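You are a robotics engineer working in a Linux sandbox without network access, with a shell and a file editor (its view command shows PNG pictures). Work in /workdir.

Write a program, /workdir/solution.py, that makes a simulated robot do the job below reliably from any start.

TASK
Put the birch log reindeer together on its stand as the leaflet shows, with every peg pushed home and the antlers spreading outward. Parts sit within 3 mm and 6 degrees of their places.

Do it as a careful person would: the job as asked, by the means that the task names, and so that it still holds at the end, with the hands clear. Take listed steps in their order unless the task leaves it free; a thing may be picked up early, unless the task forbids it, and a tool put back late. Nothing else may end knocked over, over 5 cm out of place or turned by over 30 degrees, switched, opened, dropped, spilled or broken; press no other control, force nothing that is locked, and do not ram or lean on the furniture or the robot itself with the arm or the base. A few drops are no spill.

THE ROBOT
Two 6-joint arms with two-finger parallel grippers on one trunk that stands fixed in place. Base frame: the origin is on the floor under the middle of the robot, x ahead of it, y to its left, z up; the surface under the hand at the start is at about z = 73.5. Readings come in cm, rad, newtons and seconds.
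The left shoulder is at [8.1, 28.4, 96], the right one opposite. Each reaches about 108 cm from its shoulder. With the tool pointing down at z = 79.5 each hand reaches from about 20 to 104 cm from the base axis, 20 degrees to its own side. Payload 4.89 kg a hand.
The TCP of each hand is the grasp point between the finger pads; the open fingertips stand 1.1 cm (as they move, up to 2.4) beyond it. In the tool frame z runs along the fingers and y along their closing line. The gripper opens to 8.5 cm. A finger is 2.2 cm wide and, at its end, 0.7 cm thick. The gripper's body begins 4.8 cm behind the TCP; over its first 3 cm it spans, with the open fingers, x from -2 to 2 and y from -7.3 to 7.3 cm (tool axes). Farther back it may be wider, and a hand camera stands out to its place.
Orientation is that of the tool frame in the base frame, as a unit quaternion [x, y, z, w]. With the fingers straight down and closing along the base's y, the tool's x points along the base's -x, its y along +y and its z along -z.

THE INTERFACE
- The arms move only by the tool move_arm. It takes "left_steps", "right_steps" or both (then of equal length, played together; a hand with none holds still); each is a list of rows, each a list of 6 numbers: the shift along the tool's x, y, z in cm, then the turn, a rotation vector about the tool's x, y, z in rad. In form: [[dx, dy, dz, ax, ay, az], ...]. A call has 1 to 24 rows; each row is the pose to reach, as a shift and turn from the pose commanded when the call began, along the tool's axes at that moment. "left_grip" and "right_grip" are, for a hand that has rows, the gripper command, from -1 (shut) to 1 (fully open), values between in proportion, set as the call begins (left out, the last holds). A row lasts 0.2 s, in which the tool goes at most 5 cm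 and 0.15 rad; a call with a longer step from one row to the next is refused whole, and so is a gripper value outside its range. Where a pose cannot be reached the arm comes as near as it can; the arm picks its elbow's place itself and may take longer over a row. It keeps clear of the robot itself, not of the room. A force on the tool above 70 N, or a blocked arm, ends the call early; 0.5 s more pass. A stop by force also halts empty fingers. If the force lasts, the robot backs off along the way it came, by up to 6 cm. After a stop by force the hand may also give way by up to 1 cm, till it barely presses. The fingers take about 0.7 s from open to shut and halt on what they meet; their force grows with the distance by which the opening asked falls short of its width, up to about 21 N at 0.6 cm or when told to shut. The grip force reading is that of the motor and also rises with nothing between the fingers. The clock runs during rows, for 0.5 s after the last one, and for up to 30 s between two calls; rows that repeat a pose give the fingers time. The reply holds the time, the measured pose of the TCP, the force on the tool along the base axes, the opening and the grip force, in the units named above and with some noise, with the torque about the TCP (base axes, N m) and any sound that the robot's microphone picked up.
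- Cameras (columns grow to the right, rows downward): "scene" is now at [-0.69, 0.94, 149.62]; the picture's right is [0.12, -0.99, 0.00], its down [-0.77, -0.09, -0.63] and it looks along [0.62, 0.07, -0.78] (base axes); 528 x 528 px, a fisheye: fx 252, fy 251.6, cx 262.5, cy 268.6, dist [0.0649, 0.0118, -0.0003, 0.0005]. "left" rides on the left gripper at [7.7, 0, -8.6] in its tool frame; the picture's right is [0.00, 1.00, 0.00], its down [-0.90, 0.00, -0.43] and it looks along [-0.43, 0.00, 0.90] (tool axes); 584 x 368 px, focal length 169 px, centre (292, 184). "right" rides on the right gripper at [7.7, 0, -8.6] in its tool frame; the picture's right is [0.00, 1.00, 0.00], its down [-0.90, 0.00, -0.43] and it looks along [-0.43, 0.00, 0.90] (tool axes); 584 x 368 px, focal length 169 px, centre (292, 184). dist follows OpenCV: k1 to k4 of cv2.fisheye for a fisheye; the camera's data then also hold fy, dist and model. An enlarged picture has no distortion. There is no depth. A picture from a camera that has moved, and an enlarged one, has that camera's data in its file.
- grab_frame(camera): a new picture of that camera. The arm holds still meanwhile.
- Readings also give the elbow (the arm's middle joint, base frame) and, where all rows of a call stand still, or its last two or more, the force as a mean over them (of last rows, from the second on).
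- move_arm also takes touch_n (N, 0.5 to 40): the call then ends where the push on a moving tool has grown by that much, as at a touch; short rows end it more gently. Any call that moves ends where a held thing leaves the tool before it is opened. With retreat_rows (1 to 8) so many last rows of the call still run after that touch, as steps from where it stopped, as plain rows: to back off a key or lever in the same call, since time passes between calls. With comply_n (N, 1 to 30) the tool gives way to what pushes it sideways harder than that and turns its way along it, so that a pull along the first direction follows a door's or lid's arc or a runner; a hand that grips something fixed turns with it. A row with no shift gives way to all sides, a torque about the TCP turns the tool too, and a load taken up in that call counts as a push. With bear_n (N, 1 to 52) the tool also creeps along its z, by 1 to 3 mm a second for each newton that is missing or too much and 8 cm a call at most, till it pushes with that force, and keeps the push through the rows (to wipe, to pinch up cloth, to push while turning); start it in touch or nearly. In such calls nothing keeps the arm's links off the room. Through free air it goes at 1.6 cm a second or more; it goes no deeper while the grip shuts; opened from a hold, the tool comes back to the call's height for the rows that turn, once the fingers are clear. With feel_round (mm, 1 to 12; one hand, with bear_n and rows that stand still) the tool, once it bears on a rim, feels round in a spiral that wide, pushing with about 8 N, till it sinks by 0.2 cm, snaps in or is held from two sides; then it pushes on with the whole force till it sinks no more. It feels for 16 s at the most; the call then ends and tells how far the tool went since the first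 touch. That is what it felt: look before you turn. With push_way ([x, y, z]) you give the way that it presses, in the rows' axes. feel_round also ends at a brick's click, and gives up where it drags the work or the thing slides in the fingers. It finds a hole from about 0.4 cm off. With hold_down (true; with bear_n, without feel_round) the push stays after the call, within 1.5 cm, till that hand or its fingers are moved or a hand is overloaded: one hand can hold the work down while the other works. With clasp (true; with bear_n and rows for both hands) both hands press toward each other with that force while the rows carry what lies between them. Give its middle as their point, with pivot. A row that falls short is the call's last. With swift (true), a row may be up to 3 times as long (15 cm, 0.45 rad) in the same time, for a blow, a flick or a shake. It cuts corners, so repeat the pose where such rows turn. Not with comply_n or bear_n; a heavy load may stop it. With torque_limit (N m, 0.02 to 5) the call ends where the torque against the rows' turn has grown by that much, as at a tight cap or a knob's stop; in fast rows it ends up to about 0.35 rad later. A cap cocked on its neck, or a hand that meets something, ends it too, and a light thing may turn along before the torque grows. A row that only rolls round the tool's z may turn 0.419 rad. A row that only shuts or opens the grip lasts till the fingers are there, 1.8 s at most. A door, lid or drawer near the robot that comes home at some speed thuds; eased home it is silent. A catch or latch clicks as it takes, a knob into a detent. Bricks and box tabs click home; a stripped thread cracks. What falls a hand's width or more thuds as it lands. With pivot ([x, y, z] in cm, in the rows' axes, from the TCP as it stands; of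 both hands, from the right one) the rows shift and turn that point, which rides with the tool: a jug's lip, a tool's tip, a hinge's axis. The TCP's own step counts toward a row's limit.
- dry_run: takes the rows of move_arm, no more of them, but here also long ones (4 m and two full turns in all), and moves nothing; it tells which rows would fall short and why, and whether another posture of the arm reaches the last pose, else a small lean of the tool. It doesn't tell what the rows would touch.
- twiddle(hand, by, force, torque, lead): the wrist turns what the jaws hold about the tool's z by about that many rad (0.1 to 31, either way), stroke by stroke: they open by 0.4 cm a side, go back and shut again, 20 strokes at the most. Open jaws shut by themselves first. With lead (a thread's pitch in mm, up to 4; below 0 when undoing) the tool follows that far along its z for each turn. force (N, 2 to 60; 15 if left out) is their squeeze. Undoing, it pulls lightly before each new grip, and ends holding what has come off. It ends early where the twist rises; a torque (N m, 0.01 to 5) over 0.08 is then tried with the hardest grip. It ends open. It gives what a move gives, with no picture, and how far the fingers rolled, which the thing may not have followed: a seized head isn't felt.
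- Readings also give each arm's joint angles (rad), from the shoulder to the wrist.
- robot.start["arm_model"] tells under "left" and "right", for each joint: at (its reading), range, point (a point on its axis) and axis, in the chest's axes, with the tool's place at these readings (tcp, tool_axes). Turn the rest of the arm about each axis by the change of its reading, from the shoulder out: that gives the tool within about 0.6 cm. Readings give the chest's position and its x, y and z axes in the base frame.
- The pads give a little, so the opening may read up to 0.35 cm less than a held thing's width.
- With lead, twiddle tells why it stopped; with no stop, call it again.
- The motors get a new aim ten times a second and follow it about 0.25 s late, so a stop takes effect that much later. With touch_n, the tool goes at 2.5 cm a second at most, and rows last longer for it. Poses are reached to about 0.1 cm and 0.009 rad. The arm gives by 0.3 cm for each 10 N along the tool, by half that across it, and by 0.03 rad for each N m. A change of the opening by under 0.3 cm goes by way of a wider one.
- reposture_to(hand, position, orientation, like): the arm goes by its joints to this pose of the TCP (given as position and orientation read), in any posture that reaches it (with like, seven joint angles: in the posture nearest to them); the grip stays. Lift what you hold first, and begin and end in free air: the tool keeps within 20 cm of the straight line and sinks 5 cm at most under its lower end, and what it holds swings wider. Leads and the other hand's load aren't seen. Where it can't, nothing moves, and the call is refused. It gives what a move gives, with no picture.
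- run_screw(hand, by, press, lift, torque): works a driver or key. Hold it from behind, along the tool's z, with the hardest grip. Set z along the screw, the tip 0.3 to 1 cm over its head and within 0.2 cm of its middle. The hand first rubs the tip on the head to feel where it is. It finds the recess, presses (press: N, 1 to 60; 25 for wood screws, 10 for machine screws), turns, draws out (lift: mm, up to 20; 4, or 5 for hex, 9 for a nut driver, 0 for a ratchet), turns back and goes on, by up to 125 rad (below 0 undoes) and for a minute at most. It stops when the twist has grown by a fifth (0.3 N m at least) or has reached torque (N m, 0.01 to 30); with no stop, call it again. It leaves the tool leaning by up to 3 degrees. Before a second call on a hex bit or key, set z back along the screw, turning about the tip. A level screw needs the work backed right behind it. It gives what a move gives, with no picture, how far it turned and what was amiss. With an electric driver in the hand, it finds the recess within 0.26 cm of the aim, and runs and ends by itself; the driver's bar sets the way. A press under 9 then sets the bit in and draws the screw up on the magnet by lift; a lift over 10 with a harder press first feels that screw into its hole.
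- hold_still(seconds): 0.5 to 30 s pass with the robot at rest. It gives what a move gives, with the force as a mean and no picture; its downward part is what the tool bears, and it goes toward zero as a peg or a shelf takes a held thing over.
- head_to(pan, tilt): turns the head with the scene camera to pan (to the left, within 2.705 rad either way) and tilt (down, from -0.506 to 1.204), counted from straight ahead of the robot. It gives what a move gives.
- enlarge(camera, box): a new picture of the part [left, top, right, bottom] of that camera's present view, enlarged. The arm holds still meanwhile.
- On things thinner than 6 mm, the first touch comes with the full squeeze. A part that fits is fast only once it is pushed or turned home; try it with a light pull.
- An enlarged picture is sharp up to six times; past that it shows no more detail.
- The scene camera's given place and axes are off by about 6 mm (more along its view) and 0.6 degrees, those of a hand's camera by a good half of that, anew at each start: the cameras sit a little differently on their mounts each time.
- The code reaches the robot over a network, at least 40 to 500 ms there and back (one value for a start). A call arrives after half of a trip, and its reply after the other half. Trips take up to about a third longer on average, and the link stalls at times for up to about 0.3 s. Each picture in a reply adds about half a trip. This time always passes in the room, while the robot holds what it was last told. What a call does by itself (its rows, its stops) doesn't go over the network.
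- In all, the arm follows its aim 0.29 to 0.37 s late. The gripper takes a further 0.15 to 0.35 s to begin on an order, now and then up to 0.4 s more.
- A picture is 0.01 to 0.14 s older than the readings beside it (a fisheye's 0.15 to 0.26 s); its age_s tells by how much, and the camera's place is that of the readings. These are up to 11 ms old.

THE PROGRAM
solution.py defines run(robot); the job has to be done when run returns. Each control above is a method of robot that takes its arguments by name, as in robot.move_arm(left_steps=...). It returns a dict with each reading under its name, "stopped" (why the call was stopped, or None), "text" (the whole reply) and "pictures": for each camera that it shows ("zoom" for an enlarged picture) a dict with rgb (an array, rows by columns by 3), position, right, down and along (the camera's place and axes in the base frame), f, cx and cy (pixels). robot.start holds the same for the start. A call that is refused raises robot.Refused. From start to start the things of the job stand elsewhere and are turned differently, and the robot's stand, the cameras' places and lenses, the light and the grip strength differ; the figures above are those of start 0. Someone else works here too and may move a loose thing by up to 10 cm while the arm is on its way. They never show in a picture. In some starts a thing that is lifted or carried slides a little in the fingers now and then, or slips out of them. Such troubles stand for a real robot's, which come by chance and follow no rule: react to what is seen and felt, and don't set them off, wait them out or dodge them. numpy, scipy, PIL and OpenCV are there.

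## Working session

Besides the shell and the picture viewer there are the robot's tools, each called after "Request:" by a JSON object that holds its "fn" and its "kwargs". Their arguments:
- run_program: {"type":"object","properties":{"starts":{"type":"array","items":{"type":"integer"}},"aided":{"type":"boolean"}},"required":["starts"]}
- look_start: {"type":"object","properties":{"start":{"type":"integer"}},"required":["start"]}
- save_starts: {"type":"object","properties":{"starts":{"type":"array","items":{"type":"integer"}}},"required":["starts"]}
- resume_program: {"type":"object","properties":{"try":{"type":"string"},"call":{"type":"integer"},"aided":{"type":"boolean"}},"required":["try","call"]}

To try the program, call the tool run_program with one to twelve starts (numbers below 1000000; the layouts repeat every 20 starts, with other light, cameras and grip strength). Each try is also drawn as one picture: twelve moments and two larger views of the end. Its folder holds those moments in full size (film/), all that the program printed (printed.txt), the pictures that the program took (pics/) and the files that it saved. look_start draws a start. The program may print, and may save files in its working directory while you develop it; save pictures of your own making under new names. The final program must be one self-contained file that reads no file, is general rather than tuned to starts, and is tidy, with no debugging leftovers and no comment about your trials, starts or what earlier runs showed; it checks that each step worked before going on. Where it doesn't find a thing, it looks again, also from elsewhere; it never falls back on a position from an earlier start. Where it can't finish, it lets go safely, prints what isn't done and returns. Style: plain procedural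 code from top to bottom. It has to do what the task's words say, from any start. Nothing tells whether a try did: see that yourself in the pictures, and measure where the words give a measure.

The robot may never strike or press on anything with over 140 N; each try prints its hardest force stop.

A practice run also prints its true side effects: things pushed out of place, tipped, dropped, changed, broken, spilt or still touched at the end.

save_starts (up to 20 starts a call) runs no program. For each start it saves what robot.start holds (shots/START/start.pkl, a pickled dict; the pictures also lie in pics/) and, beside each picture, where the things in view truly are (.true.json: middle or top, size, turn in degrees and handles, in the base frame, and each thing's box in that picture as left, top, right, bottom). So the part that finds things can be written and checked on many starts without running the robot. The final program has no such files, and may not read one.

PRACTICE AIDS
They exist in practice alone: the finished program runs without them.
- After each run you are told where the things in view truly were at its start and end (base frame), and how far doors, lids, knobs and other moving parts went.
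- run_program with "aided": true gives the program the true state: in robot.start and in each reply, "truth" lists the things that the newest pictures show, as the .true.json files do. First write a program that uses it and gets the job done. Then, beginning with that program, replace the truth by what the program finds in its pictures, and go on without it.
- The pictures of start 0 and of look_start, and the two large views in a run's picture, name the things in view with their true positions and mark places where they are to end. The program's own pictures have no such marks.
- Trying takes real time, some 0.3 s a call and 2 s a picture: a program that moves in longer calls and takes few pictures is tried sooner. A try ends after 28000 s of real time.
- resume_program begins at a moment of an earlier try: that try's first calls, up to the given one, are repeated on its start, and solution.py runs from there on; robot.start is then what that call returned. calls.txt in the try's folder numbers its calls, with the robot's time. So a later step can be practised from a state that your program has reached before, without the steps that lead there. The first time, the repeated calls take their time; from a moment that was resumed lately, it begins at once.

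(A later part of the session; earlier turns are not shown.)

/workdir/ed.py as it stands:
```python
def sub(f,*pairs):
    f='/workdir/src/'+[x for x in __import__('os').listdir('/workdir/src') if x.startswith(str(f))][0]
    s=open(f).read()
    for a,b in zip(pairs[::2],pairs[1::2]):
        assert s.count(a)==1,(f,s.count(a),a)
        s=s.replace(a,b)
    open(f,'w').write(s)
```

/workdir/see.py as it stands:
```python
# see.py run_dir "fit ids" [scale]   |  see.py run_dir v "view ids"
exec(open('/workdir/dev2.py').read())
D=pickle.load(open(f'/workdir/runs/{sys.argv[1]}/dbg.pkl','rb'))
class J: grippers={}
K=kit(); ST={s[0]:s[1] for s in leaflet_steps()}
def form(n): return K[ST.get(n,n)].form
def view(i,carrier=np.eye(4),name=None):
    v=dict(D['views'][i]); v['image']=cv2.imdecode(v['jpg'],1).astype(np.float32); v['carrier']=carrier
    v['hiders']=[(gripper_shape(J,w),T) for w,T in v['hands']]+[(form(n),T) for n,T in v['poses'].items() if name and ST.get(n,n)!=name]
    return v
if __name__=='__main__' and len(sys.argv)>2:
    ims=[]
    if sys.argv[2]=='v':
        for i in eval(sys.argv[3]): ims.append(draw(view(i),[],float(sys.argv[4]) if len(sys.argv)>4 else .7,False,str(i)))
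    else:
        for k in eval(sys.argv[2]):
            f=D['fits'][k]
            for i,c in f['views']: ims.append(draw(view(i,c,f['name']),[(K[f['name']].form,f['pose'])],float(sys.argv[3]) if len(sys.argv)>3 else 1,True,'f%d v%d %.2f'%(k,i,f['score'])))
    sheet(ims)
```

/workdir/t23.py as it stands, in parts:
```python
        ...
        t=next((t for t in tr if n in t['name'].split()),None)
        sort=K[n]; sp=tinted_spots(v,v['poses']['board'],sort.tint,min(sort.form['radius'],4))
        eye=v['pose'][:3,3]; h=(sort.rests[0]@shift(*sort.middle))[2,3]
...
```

View /workdir/pics/a.png

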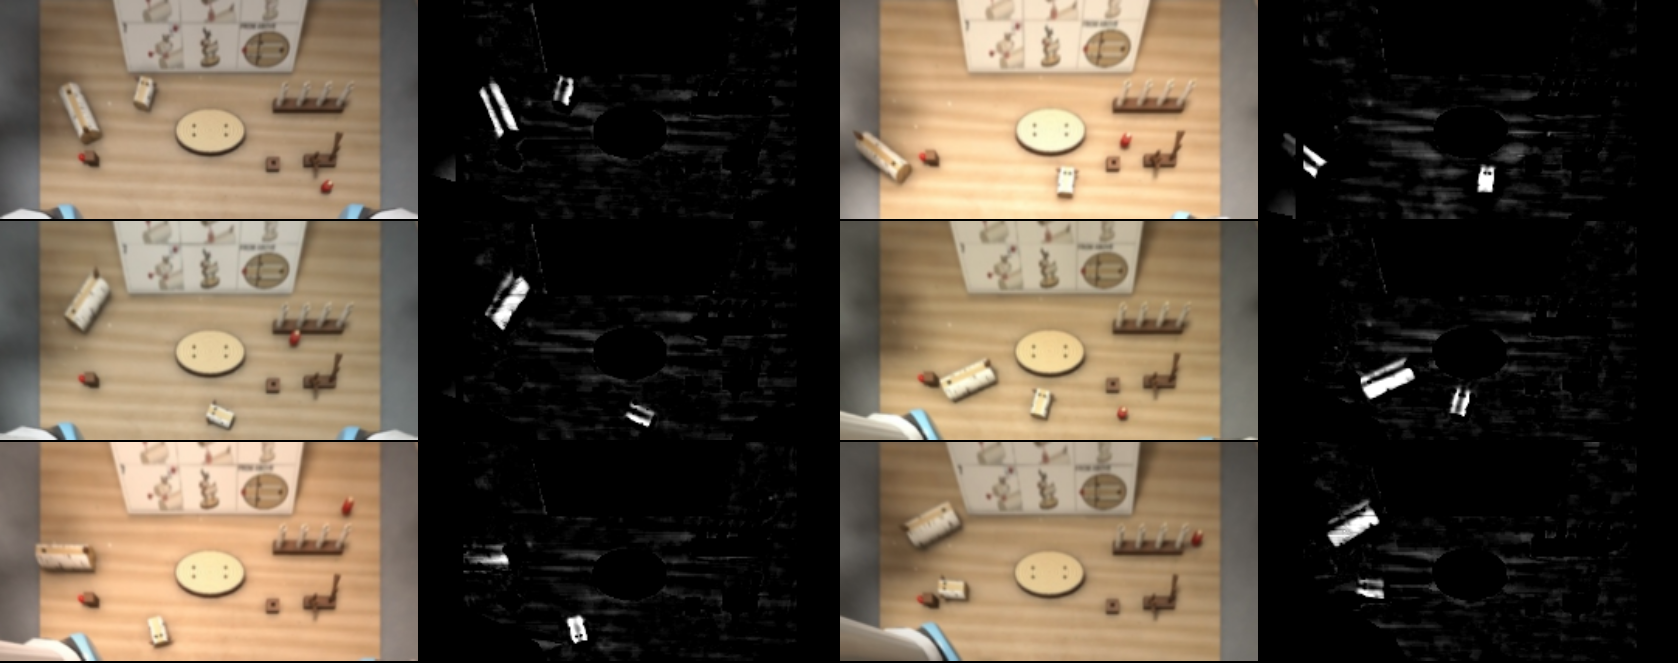

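```bash
cd /workdir; python - <<'E'
from ed import sub
sub(30,'''    ground = colours.copy()
    for zone in np.unique(zones[~known]):
        ground[(zones == zone) & (known | (zone != 1))] = np.median(colours[(zones == zone) & ~known], axis=0)
    on_board = zones[:, 0] == 1
    ground[on_board] = median_filter(ground[on_board], (91, 1, 1))
    red, green, blue = np.moveaxis(colours - ground, -1, 0)
''','''    for zone in np.unique(zones[~known]):
        colours[zones == zone] -= np.median(colours[(zones == zone) & ~known], axis=0)
    colours[known] = 0
    red, green, blue = np.moveaxis(colours - median_filter(colours, (91, 1, 1), mode="constant"), -1, 0)
''')
sub(50,'min(size, 4.0))[:tries]','size)[:tries]')
E
sed -i "s/min(sort.form\['radius'\],4)/sort.form['radius']/" t23.py; python t23.py; ./fl 023_start25 335 420 | head -70
```

```text
022_start10 body 0/3 3.3 | head 1/15 0.3 | neck 0/1 0.7
/022_start2 body 1/4 2.4 | head 0/24 0.2 | neck 0/2 0.5
/022_start3 body 0/6 0.8 | head 1/19 1.4 | neck 0/1 0.2
/022_start4 body 1/3 1.0 | head 0/15 1.5 | neck 0/1 0.5
/022_start6 body 0/5 1.1 | head 1/16 1.4 | neck 0/1 0.5
/022_start7 body 0/6 0.5 | head 1/14 1.0 | neck 0/1 0.7
/022_start8 body 0/4 0.2 | head 1/21 0.4 | neck 0/1 0.4
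/022_start9 body 0/7 0.5 | head 1/21 0.7 | neck 0/1 0.5
023_start21 body 0/6 0.7 | head 1/14 0.6 | neck 0/1 0.5
023_start22 body 1/5 2.8 | head 0/17 0.2 | neck 0/2 0.5
023_start23 body 0/7 1.7 | head 1/18 1.3 | neck 0/1 0.2
023_start24 body 1/4 1.0 | head 0/13 1.4 | neck 0/1 0.5
023_start25 body 0/3 0.2 | head 1/13 0.1 | neck 0/1 0.3
023_start26 body 0/7 0.7 | head 1/18 1.4 | neck 0/1 0.4
023_start27 body 0/4 0.6 | head 1/17 1.0 | neck 0/1 0.7
023_start28 body 0/5 1.9 | head 1/14 0.3 | neck 0/1 0.4
023_start29 body 0/6 0.8 | head 1/18 0.7 | neck 0/1 0.4
023_start30 body 0/4 2.9 | head 2/18 0.6 | neck 0/1 0.7
023_start31 body 0/4 1.6 | head 1/18 0.4 | neck 0/1 0.4
#335 move right 17 {} [35.85 -6.18 81.97 0 0.41 118.15] w 8.41 
#335 plan head ('right', np.float64(6.2), np.float64(8.4), 'lean', np.float64(0.0), np.float64(0.0), 'cost', np.float64(1.7))
#335 pick head
#337 fit83 head [77, 78] 0.76 [35.81 -6.23 74.4 -0.16 -0.24 28.11] d [0.01 0 0.01 -0.1 -0.27 -0.05]
#337 fit84 head [78] 0.76 [35.81 -6.23 74.4 -0.16 -0.24 28.06] d [0 0 0 0 0 -0.05]
#338 move right 8 {'touch_n': 5} [35.82 -6.15 76.76 -0.28 -0.41 118.5] w 8.41 
#340 fit85 head [77, 79] 0.76 [35.81 -6.23 74.39 -0.08 -0.17 28.1] d [0 0 -0.01 0.06 0.09 -0.01]
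#340 fit86 head [79] 0.77 [35.81 -6.22 74.39 -0.08 -0.17 28.05] d [0 0 0 0 0 -0.06]
#341 move right 1 {'right_grip': -1.0} [35.81 -6.16 76.77 -0.14 -0.28 118.5] w 6.17 
#342 move right 4 {'touch_n': 10} [35.73 -6.18 78.99 -0.14 -0.28 118.5] w 6.17 
#342 push_home neck
#344 move right 20 {} [47.41 9.51 94.51 -0.23 -0.34 7.57] w 6.17 
#345 move right 1 {} [47.65 9.71 94.53 -0.34 -0.34 -0.57] w 6.17 
#345 watch left
#347 move left 15 {} [68.47 19.36 101.92 0.42 -0.28 120.] w 7.03 
#350 fit87 head [80, 81] 0.29 [47.64 9.74 91.95 -6.2 5.68 -90.54] d [0.02 0.05 0.17 0.02 7.82 0.26]
#350 fit88 head [80, 81] 0.37 [48.39 9.62 90.68 11.67 -14.56 -90.19] d [0.22 -0.06 1.49 1.36 -2.4 0.71]
#350 !! push_home the head cannot be made out in the fingers
#350 recover
#350 put_back
#352 move left 15 {} [45.96 44.97 108.86 0 -0.46 -0.23] w 7.08 
#354 move right 12 {} [35.66 20.05 79.27 0.11 0 0.] w 6.17 
#354 lower_and_let_go
#355 let_go
#356 move right 1 {'right_grip': 0.835294117647059} [35.65 20.1 78.79 0.11 0 0.] w 7.8 
#357 move right 9 {'touch_n': 5} [35.64 20.07 84.33 0.11 0 0.] w 7.8 
#357 withdraw
#358 move right 6 {'touch_n': 10} [35.61 20.06 88.36 0.11 0 0.] w 7.8 
#360 move right 20 {} [45.93 -35. 109.05 0.11 0 0.] w 7.8 
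#360 seek_with head scene
#362 fit89 head [83] 0.84 [35.83 20.06 74.43 -0.12 0.59 -89.95] d [-0.13 -0.85 -1.66 0 0 0.]
#362 inspect
#362 watch left
#364 move left 8 {} [45.71 29.16 91.54 -0.11 0.11 -0.11] w 7.04 
#364 watch right
#366 move right 9 {} [45.73 -13.87 96.42 0 0 0.] w 7.8 
#369 fit90 body [84, 85] 0.74 [47.55 4.99 82.39 -0.28 -0.17 -90.48] d [0.11 -0.01 0 -0.05 0.43 -0.18]
#369 fit91 neck [84, 85] 0.67 [47.6 9.31 86.62 0.07 0.19 -89.95] d [0 0 -0.03 0.4 0.44 0.35]
#369 fit92 neck [84, 85] 0.67 [47.6 9.31 86.62 0.09 0.21 -89.98] d [0 0 -0.03 0.43 0.44 0.32]
#369 sits neck True [0 0 -0.03 -0.44 0.4 0.35] plan [0.01 0.16 -0.03 -0.44 0.4 0.35]
#369 mount head
#369 close_in_on head
#371 move right 9 {} [45.92 -35.01 109.05 0 0 0.] w 7.8 
#371 look_down_on left
#373 move left 5 {} [36.83 20.02 87.03 0.11 0 0.] w 7.04 
#375 fit93 head [86] 0.79 [35.77 20.04 74.41 -0.09 -0.09 -90.07] d [-0.07 -0.02 -1.67 0 0 0.]
#376 move left 1 {'left_grip': 0.45882352941176485} [36.86 20.01 87.06 0.23 0 0.] w 6.23 
#378 move left 12 {} [35.65 20.03 82.31 0 0.38 89.84] w 6.23 
#378 plan head ('left', np.float64(4.0), np.float64(6.2), 'lean', np.float64(0.0), np.float64(0.0), 'cost', np.float64(0.9))
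#378 pick head
#380 fit94 head [86, 87] 0.77 [35.77 20.04 74.4 0.09 0.08 -90.03] d [-0.01 0 0 0.22 -0.01 0.04]
#380 fit95 head [87] 0.77 [35.76 20.04 74.4 0.09 0.08 -90.06] d [-0.01 -0.01 0 0 0 -0.03]
#381 move left 8 {'touch_n': 5} [35.71 19.8 77.2 0.25 -0.38 90.32] w 6.23 
#383 fit96 head [86, 88] 0.78 [35.78 20.04 74.38 -0.02 0.04 -90.05] d [0.02 0 -0.03 -0.1 0.05 -0.01]
#383 fit97 head [88] 0.77 [35.79 20.04 74.38 -0.02 0.04 -90.05] d [0 0 0 0 0 -0.]
#384 move left 1 {'left_grip': -1.0} [35.72 19.79 77.23 0.13 -0.25 90.32] w 4.01 
#385 move left 4 {'touch_n': 10} [35.77 19.84 79.48 0.13 -0.25 90.32] w 4.01 
#385 push_home neck
#387 move left 12 {} [47.35 9.64 94.95 -0.89 -0.25 89.35] w 4.01 
#387 watch right
#389 move right 12 {} [32.99 -4.02 97.14 -0.12 0 -39.77] w 7.8 
#392 fit98 head [89, 90] 0.79 [47.38 9.86 92.11 -0.7 -0.2 -90.94] d [-0.05 0.02 0.01 -0.98 0.13 0.35]
#392 fit99 neck [89, 90] 0.69 [47.59 9.3 86.62 0.04 0.04 -90.65] d [0.15 -0.02 -0.03 0.29 0.36 -0.35]
#395 move left 16 {'touch_n': 6.0} [47.53 9.53 91.76 -1.02 -1.4 90.32] w 4.01 
#398 fit100 head [91, 92] 0.78 [47.58 9.78 88.92 0.41 -0.37 -89.97] d [0.01 0 0 -0.04 0 0.]
#398 let_go
#399 move left 1 {'left_grip': 0.3176470588235294} [47.53 9.53 91.76 -1.02 -1.4 90.32] w 5.67 
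#400 move left 9 {'touch_n': 5} [47.38 9.65 97.06 -1.02 -1.4 90.32] w 5.67 
#403 fit101 head [93, 94] 0.76 [47.6 9.78 88.9 -0.04 -0.02 -89.96] d [0.01 -0.01 0 0.2 0.37 0.34]
#403 sits head True [0.01 0.01 0 -0.37 0.2 0.34] plan [0.04 0.18 -0.03 -0.37 0.2 0.34]
```

```bash
cd /workdir; ./fl 023_start31 350 440 | grep -v "park\|dry" | head -75; grep -n "cannot be made" -B3 runs/023_start31/log.txt | cut -c1-150; python see.py 023_start25 "[87,88]" 1.0
```

```text
#351 fit100 head [89] 0.81 [30.41 23.89 74.41 0 0 87.98] d [0.04 0.01 -1.65 0 0 0.]
#352 move left 1 {'left_grip': 0.45882352941176485} [30.43 22.9 87.14 0.12 0 -80.18] w 6.29 
#354 move left 2 {} [30.57 24.07 82.29 -0.13 0.26 -91.94] w 6.29 
#354 plan head ('left', np.float64(4.0), np.float64(6.2), 'lean', np.float64(0.0), np.float64(0.0), 'cost', np.float64(0.5))
#354 pick head
#356 fit101 head [89, 90] 0.78 [30.41 23.89 74.42 -0.22 0.11 87.94] d [-0.01 0 0.01 -0.21 -0.06 -0.03]
#356 fit102 head [90] 0.79 [30.39 23.89 74.42 -0.22 0.11 87.92] d [-0.01 0 0 0 0 -0.02]
#357 move left 8 {'touch_n': 5} [30.44 24.1 77.27 0 -0.26 -92.27] w 6.29 
#359 fit103 head [89, 91] 0.76 [30.4 23.89 74.42 -0.11 0.07 87.96] d [0 0 0 0.1 0.04 0.02]
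#359 fit104 head [91] 0.78 [30.39 23.9 74.42 -0.11 0.07 87.93] d [-0.01 0.01 0 0 0 -0.03]
#360 move left 1 {'left_grip': -1.0} [30.43 24.1 77.26 -0.13 -0.13 -92.27] w 3.96 
#361 move left 4 {'touch_n': 10} [30.35 24.04 79.5 0 -0.26 -92.27] w 3.96 
#361 push_home neck
#363 move left 20 {} [38.08 13.01 94.84 0 -0.11 -6.54] w 0.0 STOP 19 the held thing left t
#363 !! carry_to the head has left the fingers
#363 recover
#363 withdraw
#365 move left 10 {} [45.97 34.87 108.96 0 0.23 0.11] w 0.0 
#365 seek_with head scene
#367 fit105 head [93] 0.78 [33.64 18.34 75.6 -25.69 -76.21 125.71] d [-0.38 0.57 -0.51 0 0 0.]
#367 inspect
#367 watch left
#369 move left 6 {} [45.71 22.38 96.8 0 0.11 0.11] w 0.0 
#369 watch right
#371 move right 9 {} [45.57 -23.61 96.65 -0.11 0 0.23] w 3.96 
#374 fit106 body [94, 95] 0.74 [47.51 -5.01 82.41 -0.16 -0.05 -89.73] d [0.01 0.08 0 -0.34 -0.08 -0.17]
#374 fit107 neck [94, 95] 0.68 [47.5 -0.69 86.66 -0.24 -0.55 -89.09] d [0 0.01 -0.02 -0.72 -0.35 0.47]
#374 sits neck True [-0.01 0 -0.02 0.35 -0.72 0.47] plan [-0.11 0.02 -0.05 0.35 -0.72 0.47]
#374 mount head
#374 close_in_on head
#376 move right 9 {} [45.76 -45.05 109.06 -0.11 0.23 -0.34] w 3.96 
#376 look_down_on left
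#378 move left 6 {} [33.71 17.42 87.12 0 0 0.11] w 0.0 
#380 fit108 head [96] 0.80 [33.63 18.32 75.62 -25.01 -75.8 126.02] d [0.86 1.15 -0.73 0 0 0.]
#381 move left 1 {'left_grip': 0.9764705882352942} [33.76 17.42 87.15 -0.11 -0.34 0.11] w 8.47 
#383 move left 17 {} [30.85 14.53 81.29 34.96 17.69 -122.44] w 8.47 
#383 plan head ('left', np.float64(6.2), np.float64(8.4), 'lean', np.float64(32.0), np.float64(30.0), 'cost', np.float64(8.3))
#383 pick head
#385 fit109 head [96, 97] 0.77 [33.61 18.33 75.65 -24.92 -75.82 125.99] d [-0.02 0 0.03 0.04 0.06 0.]
#385 fit110 head [97] 0.76 [33.6 18.33 75.65 -24.94 -75.8 125.97] d [-0.01 0 0 0 0 -0.03]
#386 move left 8 {'touch_n': 5} [32.54 16.84 77.11 34.96 17.69 -122.28] w 8.47 
#388 fit111 head [96, 98] 0.77 [33.63 18.33 75.62 -24.96 -75.85 126.06] d [0.02 0 -0.03 -0.03 -0.06 0.06]
#388 fit112 head [98] 0.74 [33.63 18.33 75.62 -24.92 -75.88 126.13] d [0 0 0 0 0 0.08]
#389 move left 1 {'left_grip': -1.0} [32.54 16.82 77.13 35.09 17.69 -122.26] w 6.21 
#390 move left 4 {'touch_n': 10} [32.52 16.75 79.39 35.09 17.69 -122.26] w 6.23 
#390 push_home neck
#392 move left 20 {} [41.27 2.83 99.61 15.65 -22.72 -36.13] w 6.19 
#393 move left 8 {} [47.1 -0.09 94.35 0.35 -30.02 0.12] w 6.19 
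#393 watch right
#395 move right 14 {} [63.79 -11.71 97.25 -0.12 -0.12 60.] w 3.96 
#398 fit113 head [99, 100] 0.25 [47.23 -0.23 92.33 -8.72 8.01 -92.73] d [0.08 -0.13 -0.39 1.95 10.47 2.74]
#398 fit114 head [99, 100] 0.32 [47.2 -0.12 92.25 -12.63 12.45 -89.25] d [1.06 -0.01 -0.49 0.07 29.87 0.21]
#398 !! push_home the head cannot be made out in the fingers
#398 recover
#398 put_back
#400 move right 14 {} [46.14 -45.18 108.76 0.11 -0.11 0.] w 3.96 
#402 move left 12 {} [35.15 9.9 79.29 0 -30.02 0.23] w 6.19 
#402 lower_and_let_go
#403 let_go
#404 move left 1 {'left_grip': 0.835294117647059} [35.14 10.04 78.02 0.12 -30.13 0.35] w 7.8 
#405 move left 9 {'touch_n': 5} [32.41 9.92 82.76 0.12 -30.13 0.35] w 7.8 
#405 withdraw
#406 move left 6 {'touch_n': 10} [32.42 9.94 86.8 0.12 -30.13 0.35] w 7.8 
#408 move left 13 {} [46.18 34.72 109.05 0.23 0.23 -0.23] w 7.8 
#408 seek_with head scene
#410 fit115 head [102] 0.74 [36.56 10 74.46 -0.45 0.34 -89.93] d [-0.2 -0.73 -1.65 0 0 0.]
#410 inspect
#410 watch left
#412 move left 6 {} [45.78 22.28 96.84 0.34 0.23 -0.23] w 7.8 
#412 watch right
#414 move right 9 {} [45.49 -23.68 96.63 0 0 0.] w 3.96 
#417 fit116 body [103, 104] 0.76 [47.51 -5.01 82.41 -0.17 -0.11 -89.75] d [0.01 0.08 0 -0.39 -0.12 -0.19]
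#417 fit117 neck [103, 104] 0.69 [47.5 -0.69 86.65 -0.2 -0.41 -88.93] d [0 0 -0.02 -0.6 -0.29 0.63]
#417 sits neck True [0 0 -0.02 0.28 -0.6 0.63] plan [-0.11 0.02 -0.05 0.28 -0.6 0.63]
#417 mount head
478- 667.1  1356 #398    pic 100 right f 513
479- 667.1  1358 #398    fit113 head [99, 100] 0.25 [ 47.23  -0.23  92.33  -8.72   8.01 -92.73] d [ 0.08 -0.13 -0.39  1.95 10.47  2.74]
480- 667.1  1380 #398    fit114 head [99, 100] 0.32 [ 47.2   -0.12  92.25 -12.63  12.45 -89.25] d [ 1.06 -0.01 -0.49  0.07 29.87  0.21]
481: 667.1  1380 #398   !! push_home the head cannot be made out in the fingers
```

View /workdir/pics/a.png

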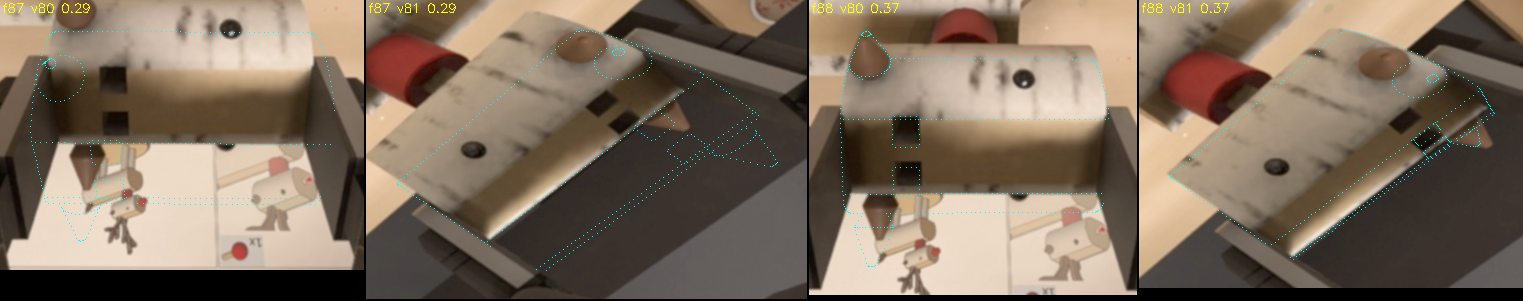

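```bash
cd /workdir; cat > t25.py <<'E'
import re,glob,sys
import numpy as np
for run in sorted(sum([glob.glob(f'/workdir/runs/{a}*') for a in sys.argv[1:]],[])):
    L=open(run+'/log.txt').read().split('\n'); out=[]
    for i,l in enumerate(L):
        if ' plan ' in l and 'sits' not in l and 'None' not in l:
            w=re.search(r"float64\(([\d.]+)\)",l); w=w.group(1) if w else '?'
        if 'push_home' in l and '!!' not in l:
            for m in L[i+1:i+14]:
                if '!!' in m: out.append(f'[{w} LOST]'); break
                g=re.search(r'fit\d+ (\w+) \[\d+, \d+\] ([\d.]+) .* d \[(.*)\]',m)
                if g:
                    d=np.array(g.group(3).split(),float)
                    if np.abs(d[:3]).max()>0.25 or np.abs(d[3:]).max()>2.5 or float(g.group(2))<0.55 or w=='6.2': out.append(f'[{g.group(1)} w{w} {g.group(2)} {d.round(1).tolist()}]')
                    break
    print(run.split('/')[-1],' '.join(out))
E
python t25.py 021 022 023
```

```text
Traceback (most recent call last):
  File "/workdir/t25.py", line 14, in <module>
    if np.abs(d[:3]).max()>0.25 or np.abs(d[3:]).max()>2.5 or float(g.group(2))<0.55 or w=='6.2': out.append(f'[{g.group(1)} w{w} {g.group(2)} {d.round(1).tolist()}]')
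                                                                                        ^
NameError: name 'w' is not defined
```

```bash
cd /workdir; sed -i "s/out=\[\]$/out=[]; w='?'/" t25.py; python t25.py 021 022 023
```

```text
021_start0 
021_start1 [neck w? 0.76 [-0.2, -0.0, 0.2, -0.8, -0.3, 3.5]] [nose w? 0.68 [-0.0, 0.1, -0.1, 0.2, -5.6, -4.4]]
021_start2 
021_start3 
021_start4 
021_start6 
022_start10 [neck w? 0.75 [-0.0, 0.1, 0.2, -3.0, 0.1, -1.1]] [antler w? 0.74 [0.2, -0.0, 0.0, -0.0, 2.9, 0.0]] [nose w? 0.69 [0.1, 0.1, -0.0, 0.2, -0.8, -6.6]]
022_start2 [leg w? 0.64 [0.3, 0.0, -0.0, -0.0, 0.5, 0.2]] [? LOST]
022_start3 [nose w? 0.70 [0.1, -0.0, 0.0, -0.0, -6.1, 0.9]] [nose w? 0.67 [0.0, -0.1, -0.2, 0.5, 1.4, -4.0]]
022_start4 [antler w? 0.70 [0.2, 0.0, -0.1, 0.0, 5.1, -0.0]]
022_start6 [head w? 0.76 [-0.1, 0.2, -0.0, -5.6, 0.0, 0.1]]
022_start7 
022_start8 
022_start9 [neck w? 0.78 [-0.1, 0.0, 0.3, -0.3, -0.1, -0.3]] [nose w? 0.79 [-0.1, -0.0, 0.0, -0.0, -2.5, 0.0]]
023_start20 
023_start21 
023_start22 
023_start23 [body w5.4 0.69 [-0.2, -0.2, 0.0, 6.2, 0.4, 0.0]] [neck w2.3 0.69 [0.1, -0.0, -0.1, -0.2, -0.7, 3.2]] [nose w1.8 0.78 [-0.2, -0.0, 0.1, 0.3, -3.4, -0.2]]
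023_start24 [nose w1.8 0.72 [-0.0, -0.0, 0.0, 0.2, -3.9, 0.8]]
023_start25 [head w6.2 0.29 [0.0, 0.0, 0.2, 0.0, 7.8, 0.3]] [antler w0.6 0.37 [0.4, 0.0, 0.1, -0.0, 3.0, -0.0]]
023_start26 [nose w1.8 0.78 [0.0, -0.0, -0.1, 0.1, -2.8, 1.1]]
023_start27 [nose w1.8 0.79 [-0.0, -0.1, -0.1, -0.1, -0.9, 3.4]]
023_start28 [5.4 LOST] [nose w1.8 0.74 [-0.0, 0.0, -0.2, -0.5, 2.8, -1.5]]
023_start29 [body w5.4 0.71 [0.1, 0.1, 0.0, -3.3, -0.4, -0.3]] [antler w0.6 0.73 [0.2, -0.0, 0.6, -0.0, 1.9, -0.0]] [antler w0.6 0.42 [0.1, 0.0, -0.2, 0.0, -0.1, 0.0]] [nose w1.8 0.72 [-0.0, -0.1, -0.0, 0.0, -1.6, 3.9]]
023_start30 [neck w2.3 0.70 [0.1, -0.0, -0.1, 0.1, -0.2, 6.9]]
023_start31 [body w5.4 0.73 [-0.0, -0.2, 0.1, 4.7, 0.1, -0.0]] [neck w2.3 0.74 [-0.1, 0.0, 0.3, 0.1, -0.2, -9.0]] [4.0 LOST] [head w6.2 0.25 [0.1, -0.1, -0.4, 2.0, 10.5, 2.7]] [nose w1.8 0.79 [-0.0, 0.0, -0.2, 0.6, 0.4, -2.8]]
```

```bash
cd /workdir; for r in 25 29; do ./lg 023_start$r "mount first antler" | grep "antler" | head -32 | cut -d' ' -f4- | cut -c1-140; echo; done
```

```text
#403 mount first antler
#403 close_in_on first antler
#409 fit102 antler [95] 0.73 [40.53 -25.53 75.79 -0.26 2.76 -0.29] d [-0.06 -0.01 -0. -0.26 2.76 -0.3]
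#412 plan first antler ('right', np.float64(0.6), np.float64(2.8000000000000003), 'lean', np.float64(3.0), np.float64(0.0), 'cost', np.float
#412 pick first antler
#414 fit103 antler [95, 96] 0.75 [40.51 -25.51 75.85 -0.37 2.67 -0.46] d [-0.02 0.02 0.06 -0.11 -0.09 -0.17]
#414 fit104 antler [96] 0.81 [40.5 -25.51 75.85 -0.37 2.67 -0.36] d [-0. 0. -0. 0. 0. 0.1]
#417 fit105 antler [95, 97] 0.73 [40.51 -25.51 75.8 -0.28 2.91 -0.57] d [-0. -0. -0.06 0.09 0.24 -0.11]
#417 fit106 antler [97] 0.77 [40.49 -25.51 75.8 -0.28 2.91 -0.4] d [-0.02 0. -0. 0. -0. 0.16]
#427 fit107 antler [98, 99] 0.37 [47.64 8.14 95.13 -0.08 2.87 0.2] d [0.45 0. 0.11 -0. 3. -0.]
#427 fit108 antler [98, 99] 0.69 [47.56 8.14 95.09 -0.1 15.47 0.19] d [1.91 0. -0.02 -0. 29.61 0.]
#431 fit110 antler [100, 101] 0.71 [48.19 8.19 94.51 -0.59 -0.32 -0.41] d [-0.01 -0. -0. -0. -0.06 0.]
#439 fit112 antler [102, 103] 0.71 [48.26 8.18 92.21 -0.09 0.13 -0.4] d [-0.02 -0. 0.02 -0. -0.01 0.]
#444 fit114 antler [104, 105] 0.70 [48.17 8.2 92.28 -0.48 4.6 -0.99] d [0.03 0. 0.04 -0.23 4.96 -0.69]
#444 sits first antler True [0.03 0. 0.04 -0.26 4.96 -0.67] plan [0.16 -0.03 0.04 -0.26 4.96 -0.67]
#444 mount second antler
#444 close_in_on second antler
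#450 fit115 antler [106] 0.84 [40.44 -20.52 75.79 2.74 -0.05 -179.95] d [-0.14 -0. -0. -0.03 -1.74 0.02]
#453 plan second antler ('right', np.float64(0.6), np.float64(2.8000000000000003), 'lean', np.float64(2.0), np.float64(0.0), 'cost', np.floa
#453 pick second antler
#455 fit116 antler [106, 107] 0.85 [40.5 -20.5 75.78 3.79 0.21 -179.92] d [0.06 0.02 -0. 0.17 -0.67 0.02]
#455 fit117 antler [107] 0.87 [40.5 -20.5 75.78 3.79 0.21 -179.94] d [0. 0. -0. 0. -0. -0.03]
#458 fit118 antler [106, 108] 0.73 [40.51 -20.53 75.72 -3.64 0.33 179.73] d [0.01 -0.02 -0.06 -0.34 0.1 -0.28]
#458 fit119 antler [108] 0.88 [40.51 -20.51 75.72 -3.64 0.33 179.76] d [-0. 0.02 -0. -0. 0. 0.03]
#468 fit120 antler [109, 110] 0.69 [47.24 8.25 95.19 -2.04 0.57 179.96] d [-0.21 0. -0.06 0. -0.97 0.]
#476 fit122 antler [111, 112] 0.76 [46.97 8.22 92.25 -0.32 0.13 -179.95] d [0.01 0. 0.01 0. 0.45 0.]
#481 fit124 antler [113, 114] 0.69 [46.95 8.21 92.27 -6.71 0.09 179.28] d [-0. 0. 0.03 0.17 -3.93 -0.28]
#481 sits second antler True [0. -0. 0.03 -0.19 3.92 -0.3] plan [-0.18 0.03 0.04 -0.19 3.92 -0.3]
#580 fit155 antler [144, 145] 0.64 [46.95 8.07 92.25 -6.81 0.22 178.67] d [-0.02 -0. 0.01 0.09 -4. -0.89]
#580 fit156 antler [144, 145] 0.64 [46.95 8.07 92.25 -6.81 0.21 178.66] d [-0.02 -0. 0.01 0.1 -4.01 -0.9]
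#580 sits second antler True [0.02 0. 0.01 -0.11 4. -0.91] plan [-0.18 0.16 0.01 -0.11 4. -0.91]
#587 fit158 antler [146, 147] 0.69 [48.22 8.06 92.24 -0.26 4.27 -1.23] d [0.03 0.01 0.02 -0. 4.63 -0.93]

#338 mount first antler
#338 close_in_on first antler
#344 fit97 antler [88] 0.68 [35.59 -30.53 75.8 -0.42 2.43 0.3] d [-0.02 -0.01 -0. -0.42 2.43 0.29]
#347 plan first antler ('right', np.float64(0.6), np.float64(2.8000000000000003), 'lean', np.float64(2.0), np.float64(1.0), 'cost', np.float
#347 pick first antler
#349 fit98 antler [88, 89] 0.76 [35.56 -30.54 75.74 -0.4 2.76 -0.18] d [-0.03 -0. -0.06 0.01 0.33 -0.48]
#349 fit99 antler [89] 0.85 [35.53 -30.53 75.74 -0.39 2.76 -0.34] d [-0.03 0.01 -0. -0. -0. -0.16]
#352 fit100 antler [88, 90] 0.69 [35.54 -30.5 75.79 -0.22 3.01 -0.26] d [-0.02 0.04 0.05 0.17 0.25 -0.09]
#352 fit101 antler [90] 0.74 [35.52 -30.49 75.79 -0.22 3.01 -0.15] d [-0.01 0. -0. 0. -0. 0.11]
#362 fit102 antler [91, 92] 0.73 [43.14 3.05 94.73 0.36 1.56 -0.04] d [0.22 -0. 0.56 -0. 1.94 -0.]
#362 fit103 antler [91, 92] 0.73 [43.15 3.05 94.72 0.36 1.56 -0.04] d [1.59 -0. 0.39 -0. 15.93 -0.]
#368 fit105 antler [93, 94] 0.73 [43.17 3.05 92.24 -0.18 -0.8 0.42] d [-0. 0. 0.01 0. -0.24 -0.]
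#373 fit107 antler [95, 96] 0.74 [43.21 3.07 92.23 -0.23 4.25 -1.16] d [0.02 -0.01 0. -0.46 4.75 -1.36]
#373 sits first antler True [0.02 -0.01 0. -0.45 4.74 -1.38] plan [0.19 0.04 -0.05 -0.45 4.74 -1.38]
#373 mount second antler
#373 close_in_on second antler
#379 fit108 antler [97] 0.85 [35.46 -25.52 75.8 -3.04 0.23 179.82] d [-0.14 -0. -0. -0.15 -1.94 -0.16]
#382 plan second antler ('right', np.float64(0.6), np.float64(2.8000000000000003), 'lean', np.float64(2.0), np.float64(1.0), 'cost', np.floa
#382 pick second antler
#384 fit109 antler [97, 98] 0.82 [35.53 -25.51 75.76 -3.98 -0. 179.93] d [0.06 0.01 -0.04 0.14 -0.59 0.13]
#384 fit110 antler [98] 0.80 [35.52 -25.51 75.76 3.98 0.01 -179.87] d [-0. 0. -0. -0. -0. 0.1]
#387 fit111 antler [97, 99] 0.84 [35.51 -25.55 75.73 -3.45 0.71 179.71] d [-0.01 -0.04 -0.03 -0.45 0.33 -0.24]
#387 fit112 antler [99] 0.86 [35.51 -25.55 75.73 -3.45 0.72 179.61] d [-0. -0. -0. 0. 0. -0.1]
#397 fit113 antler [100, 101] 0.42 [41.64 3.11 95.29 1.31 -0.03 -179.63] d [0.14 0. -0.24 0. -0.11 0.]
#397 fit114 antler [100, 101] 0.64 [41.84 3.12 94.45 -0.05 -0.03 -179.64] d [1.25 -0. 0.96 0. 14.75 -0.]
#405 fit116 antler [102, 103] 0.66 [41.96 3.08 92.23 0.3 0.44 -179.5] d [-0.02 -0. 0. -0. 0.26 -0.]
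#410 fit118 antler [104, 105] 0.64 [41.95 3.09 92.25 -7.06 -0.58 179.66] d [-0.01 -0. 0.01 0.16 -4. -0.42]
#410 fit119 antler [104, 105] 0.64 [41.95 3.09 92.26 -7.06 -0.59 179.66] d [-0.01 -0. 0.01 0.17 -4. -0.42]
#410 sits second antler True [0.01 0. 0.01 -0.15 4. -0.4] plan [-0.16 -0.06 -0.02 -0.15 4. -0.4]
#474 fit138 antler [123, 124] 0.65 [41.92 3.08 92.26 -6.82 0.46 179.29] d [-0.03 -0. 0.04 -0.5 -3.86 -0.8]
#474 fit139 antler [123, 124] 0.65 [41.92 3.08 92.26 -6.83 0.46 179.29] d [-0.03 -0. 0.04 -0.5 -3.86 -0.8]
#474 sits second antler True [0.03 0. 0.04 0.52 3.86 -0.78] plan [-0.13 -0.06 -0.01 0.52 3.86 -0.78]
```

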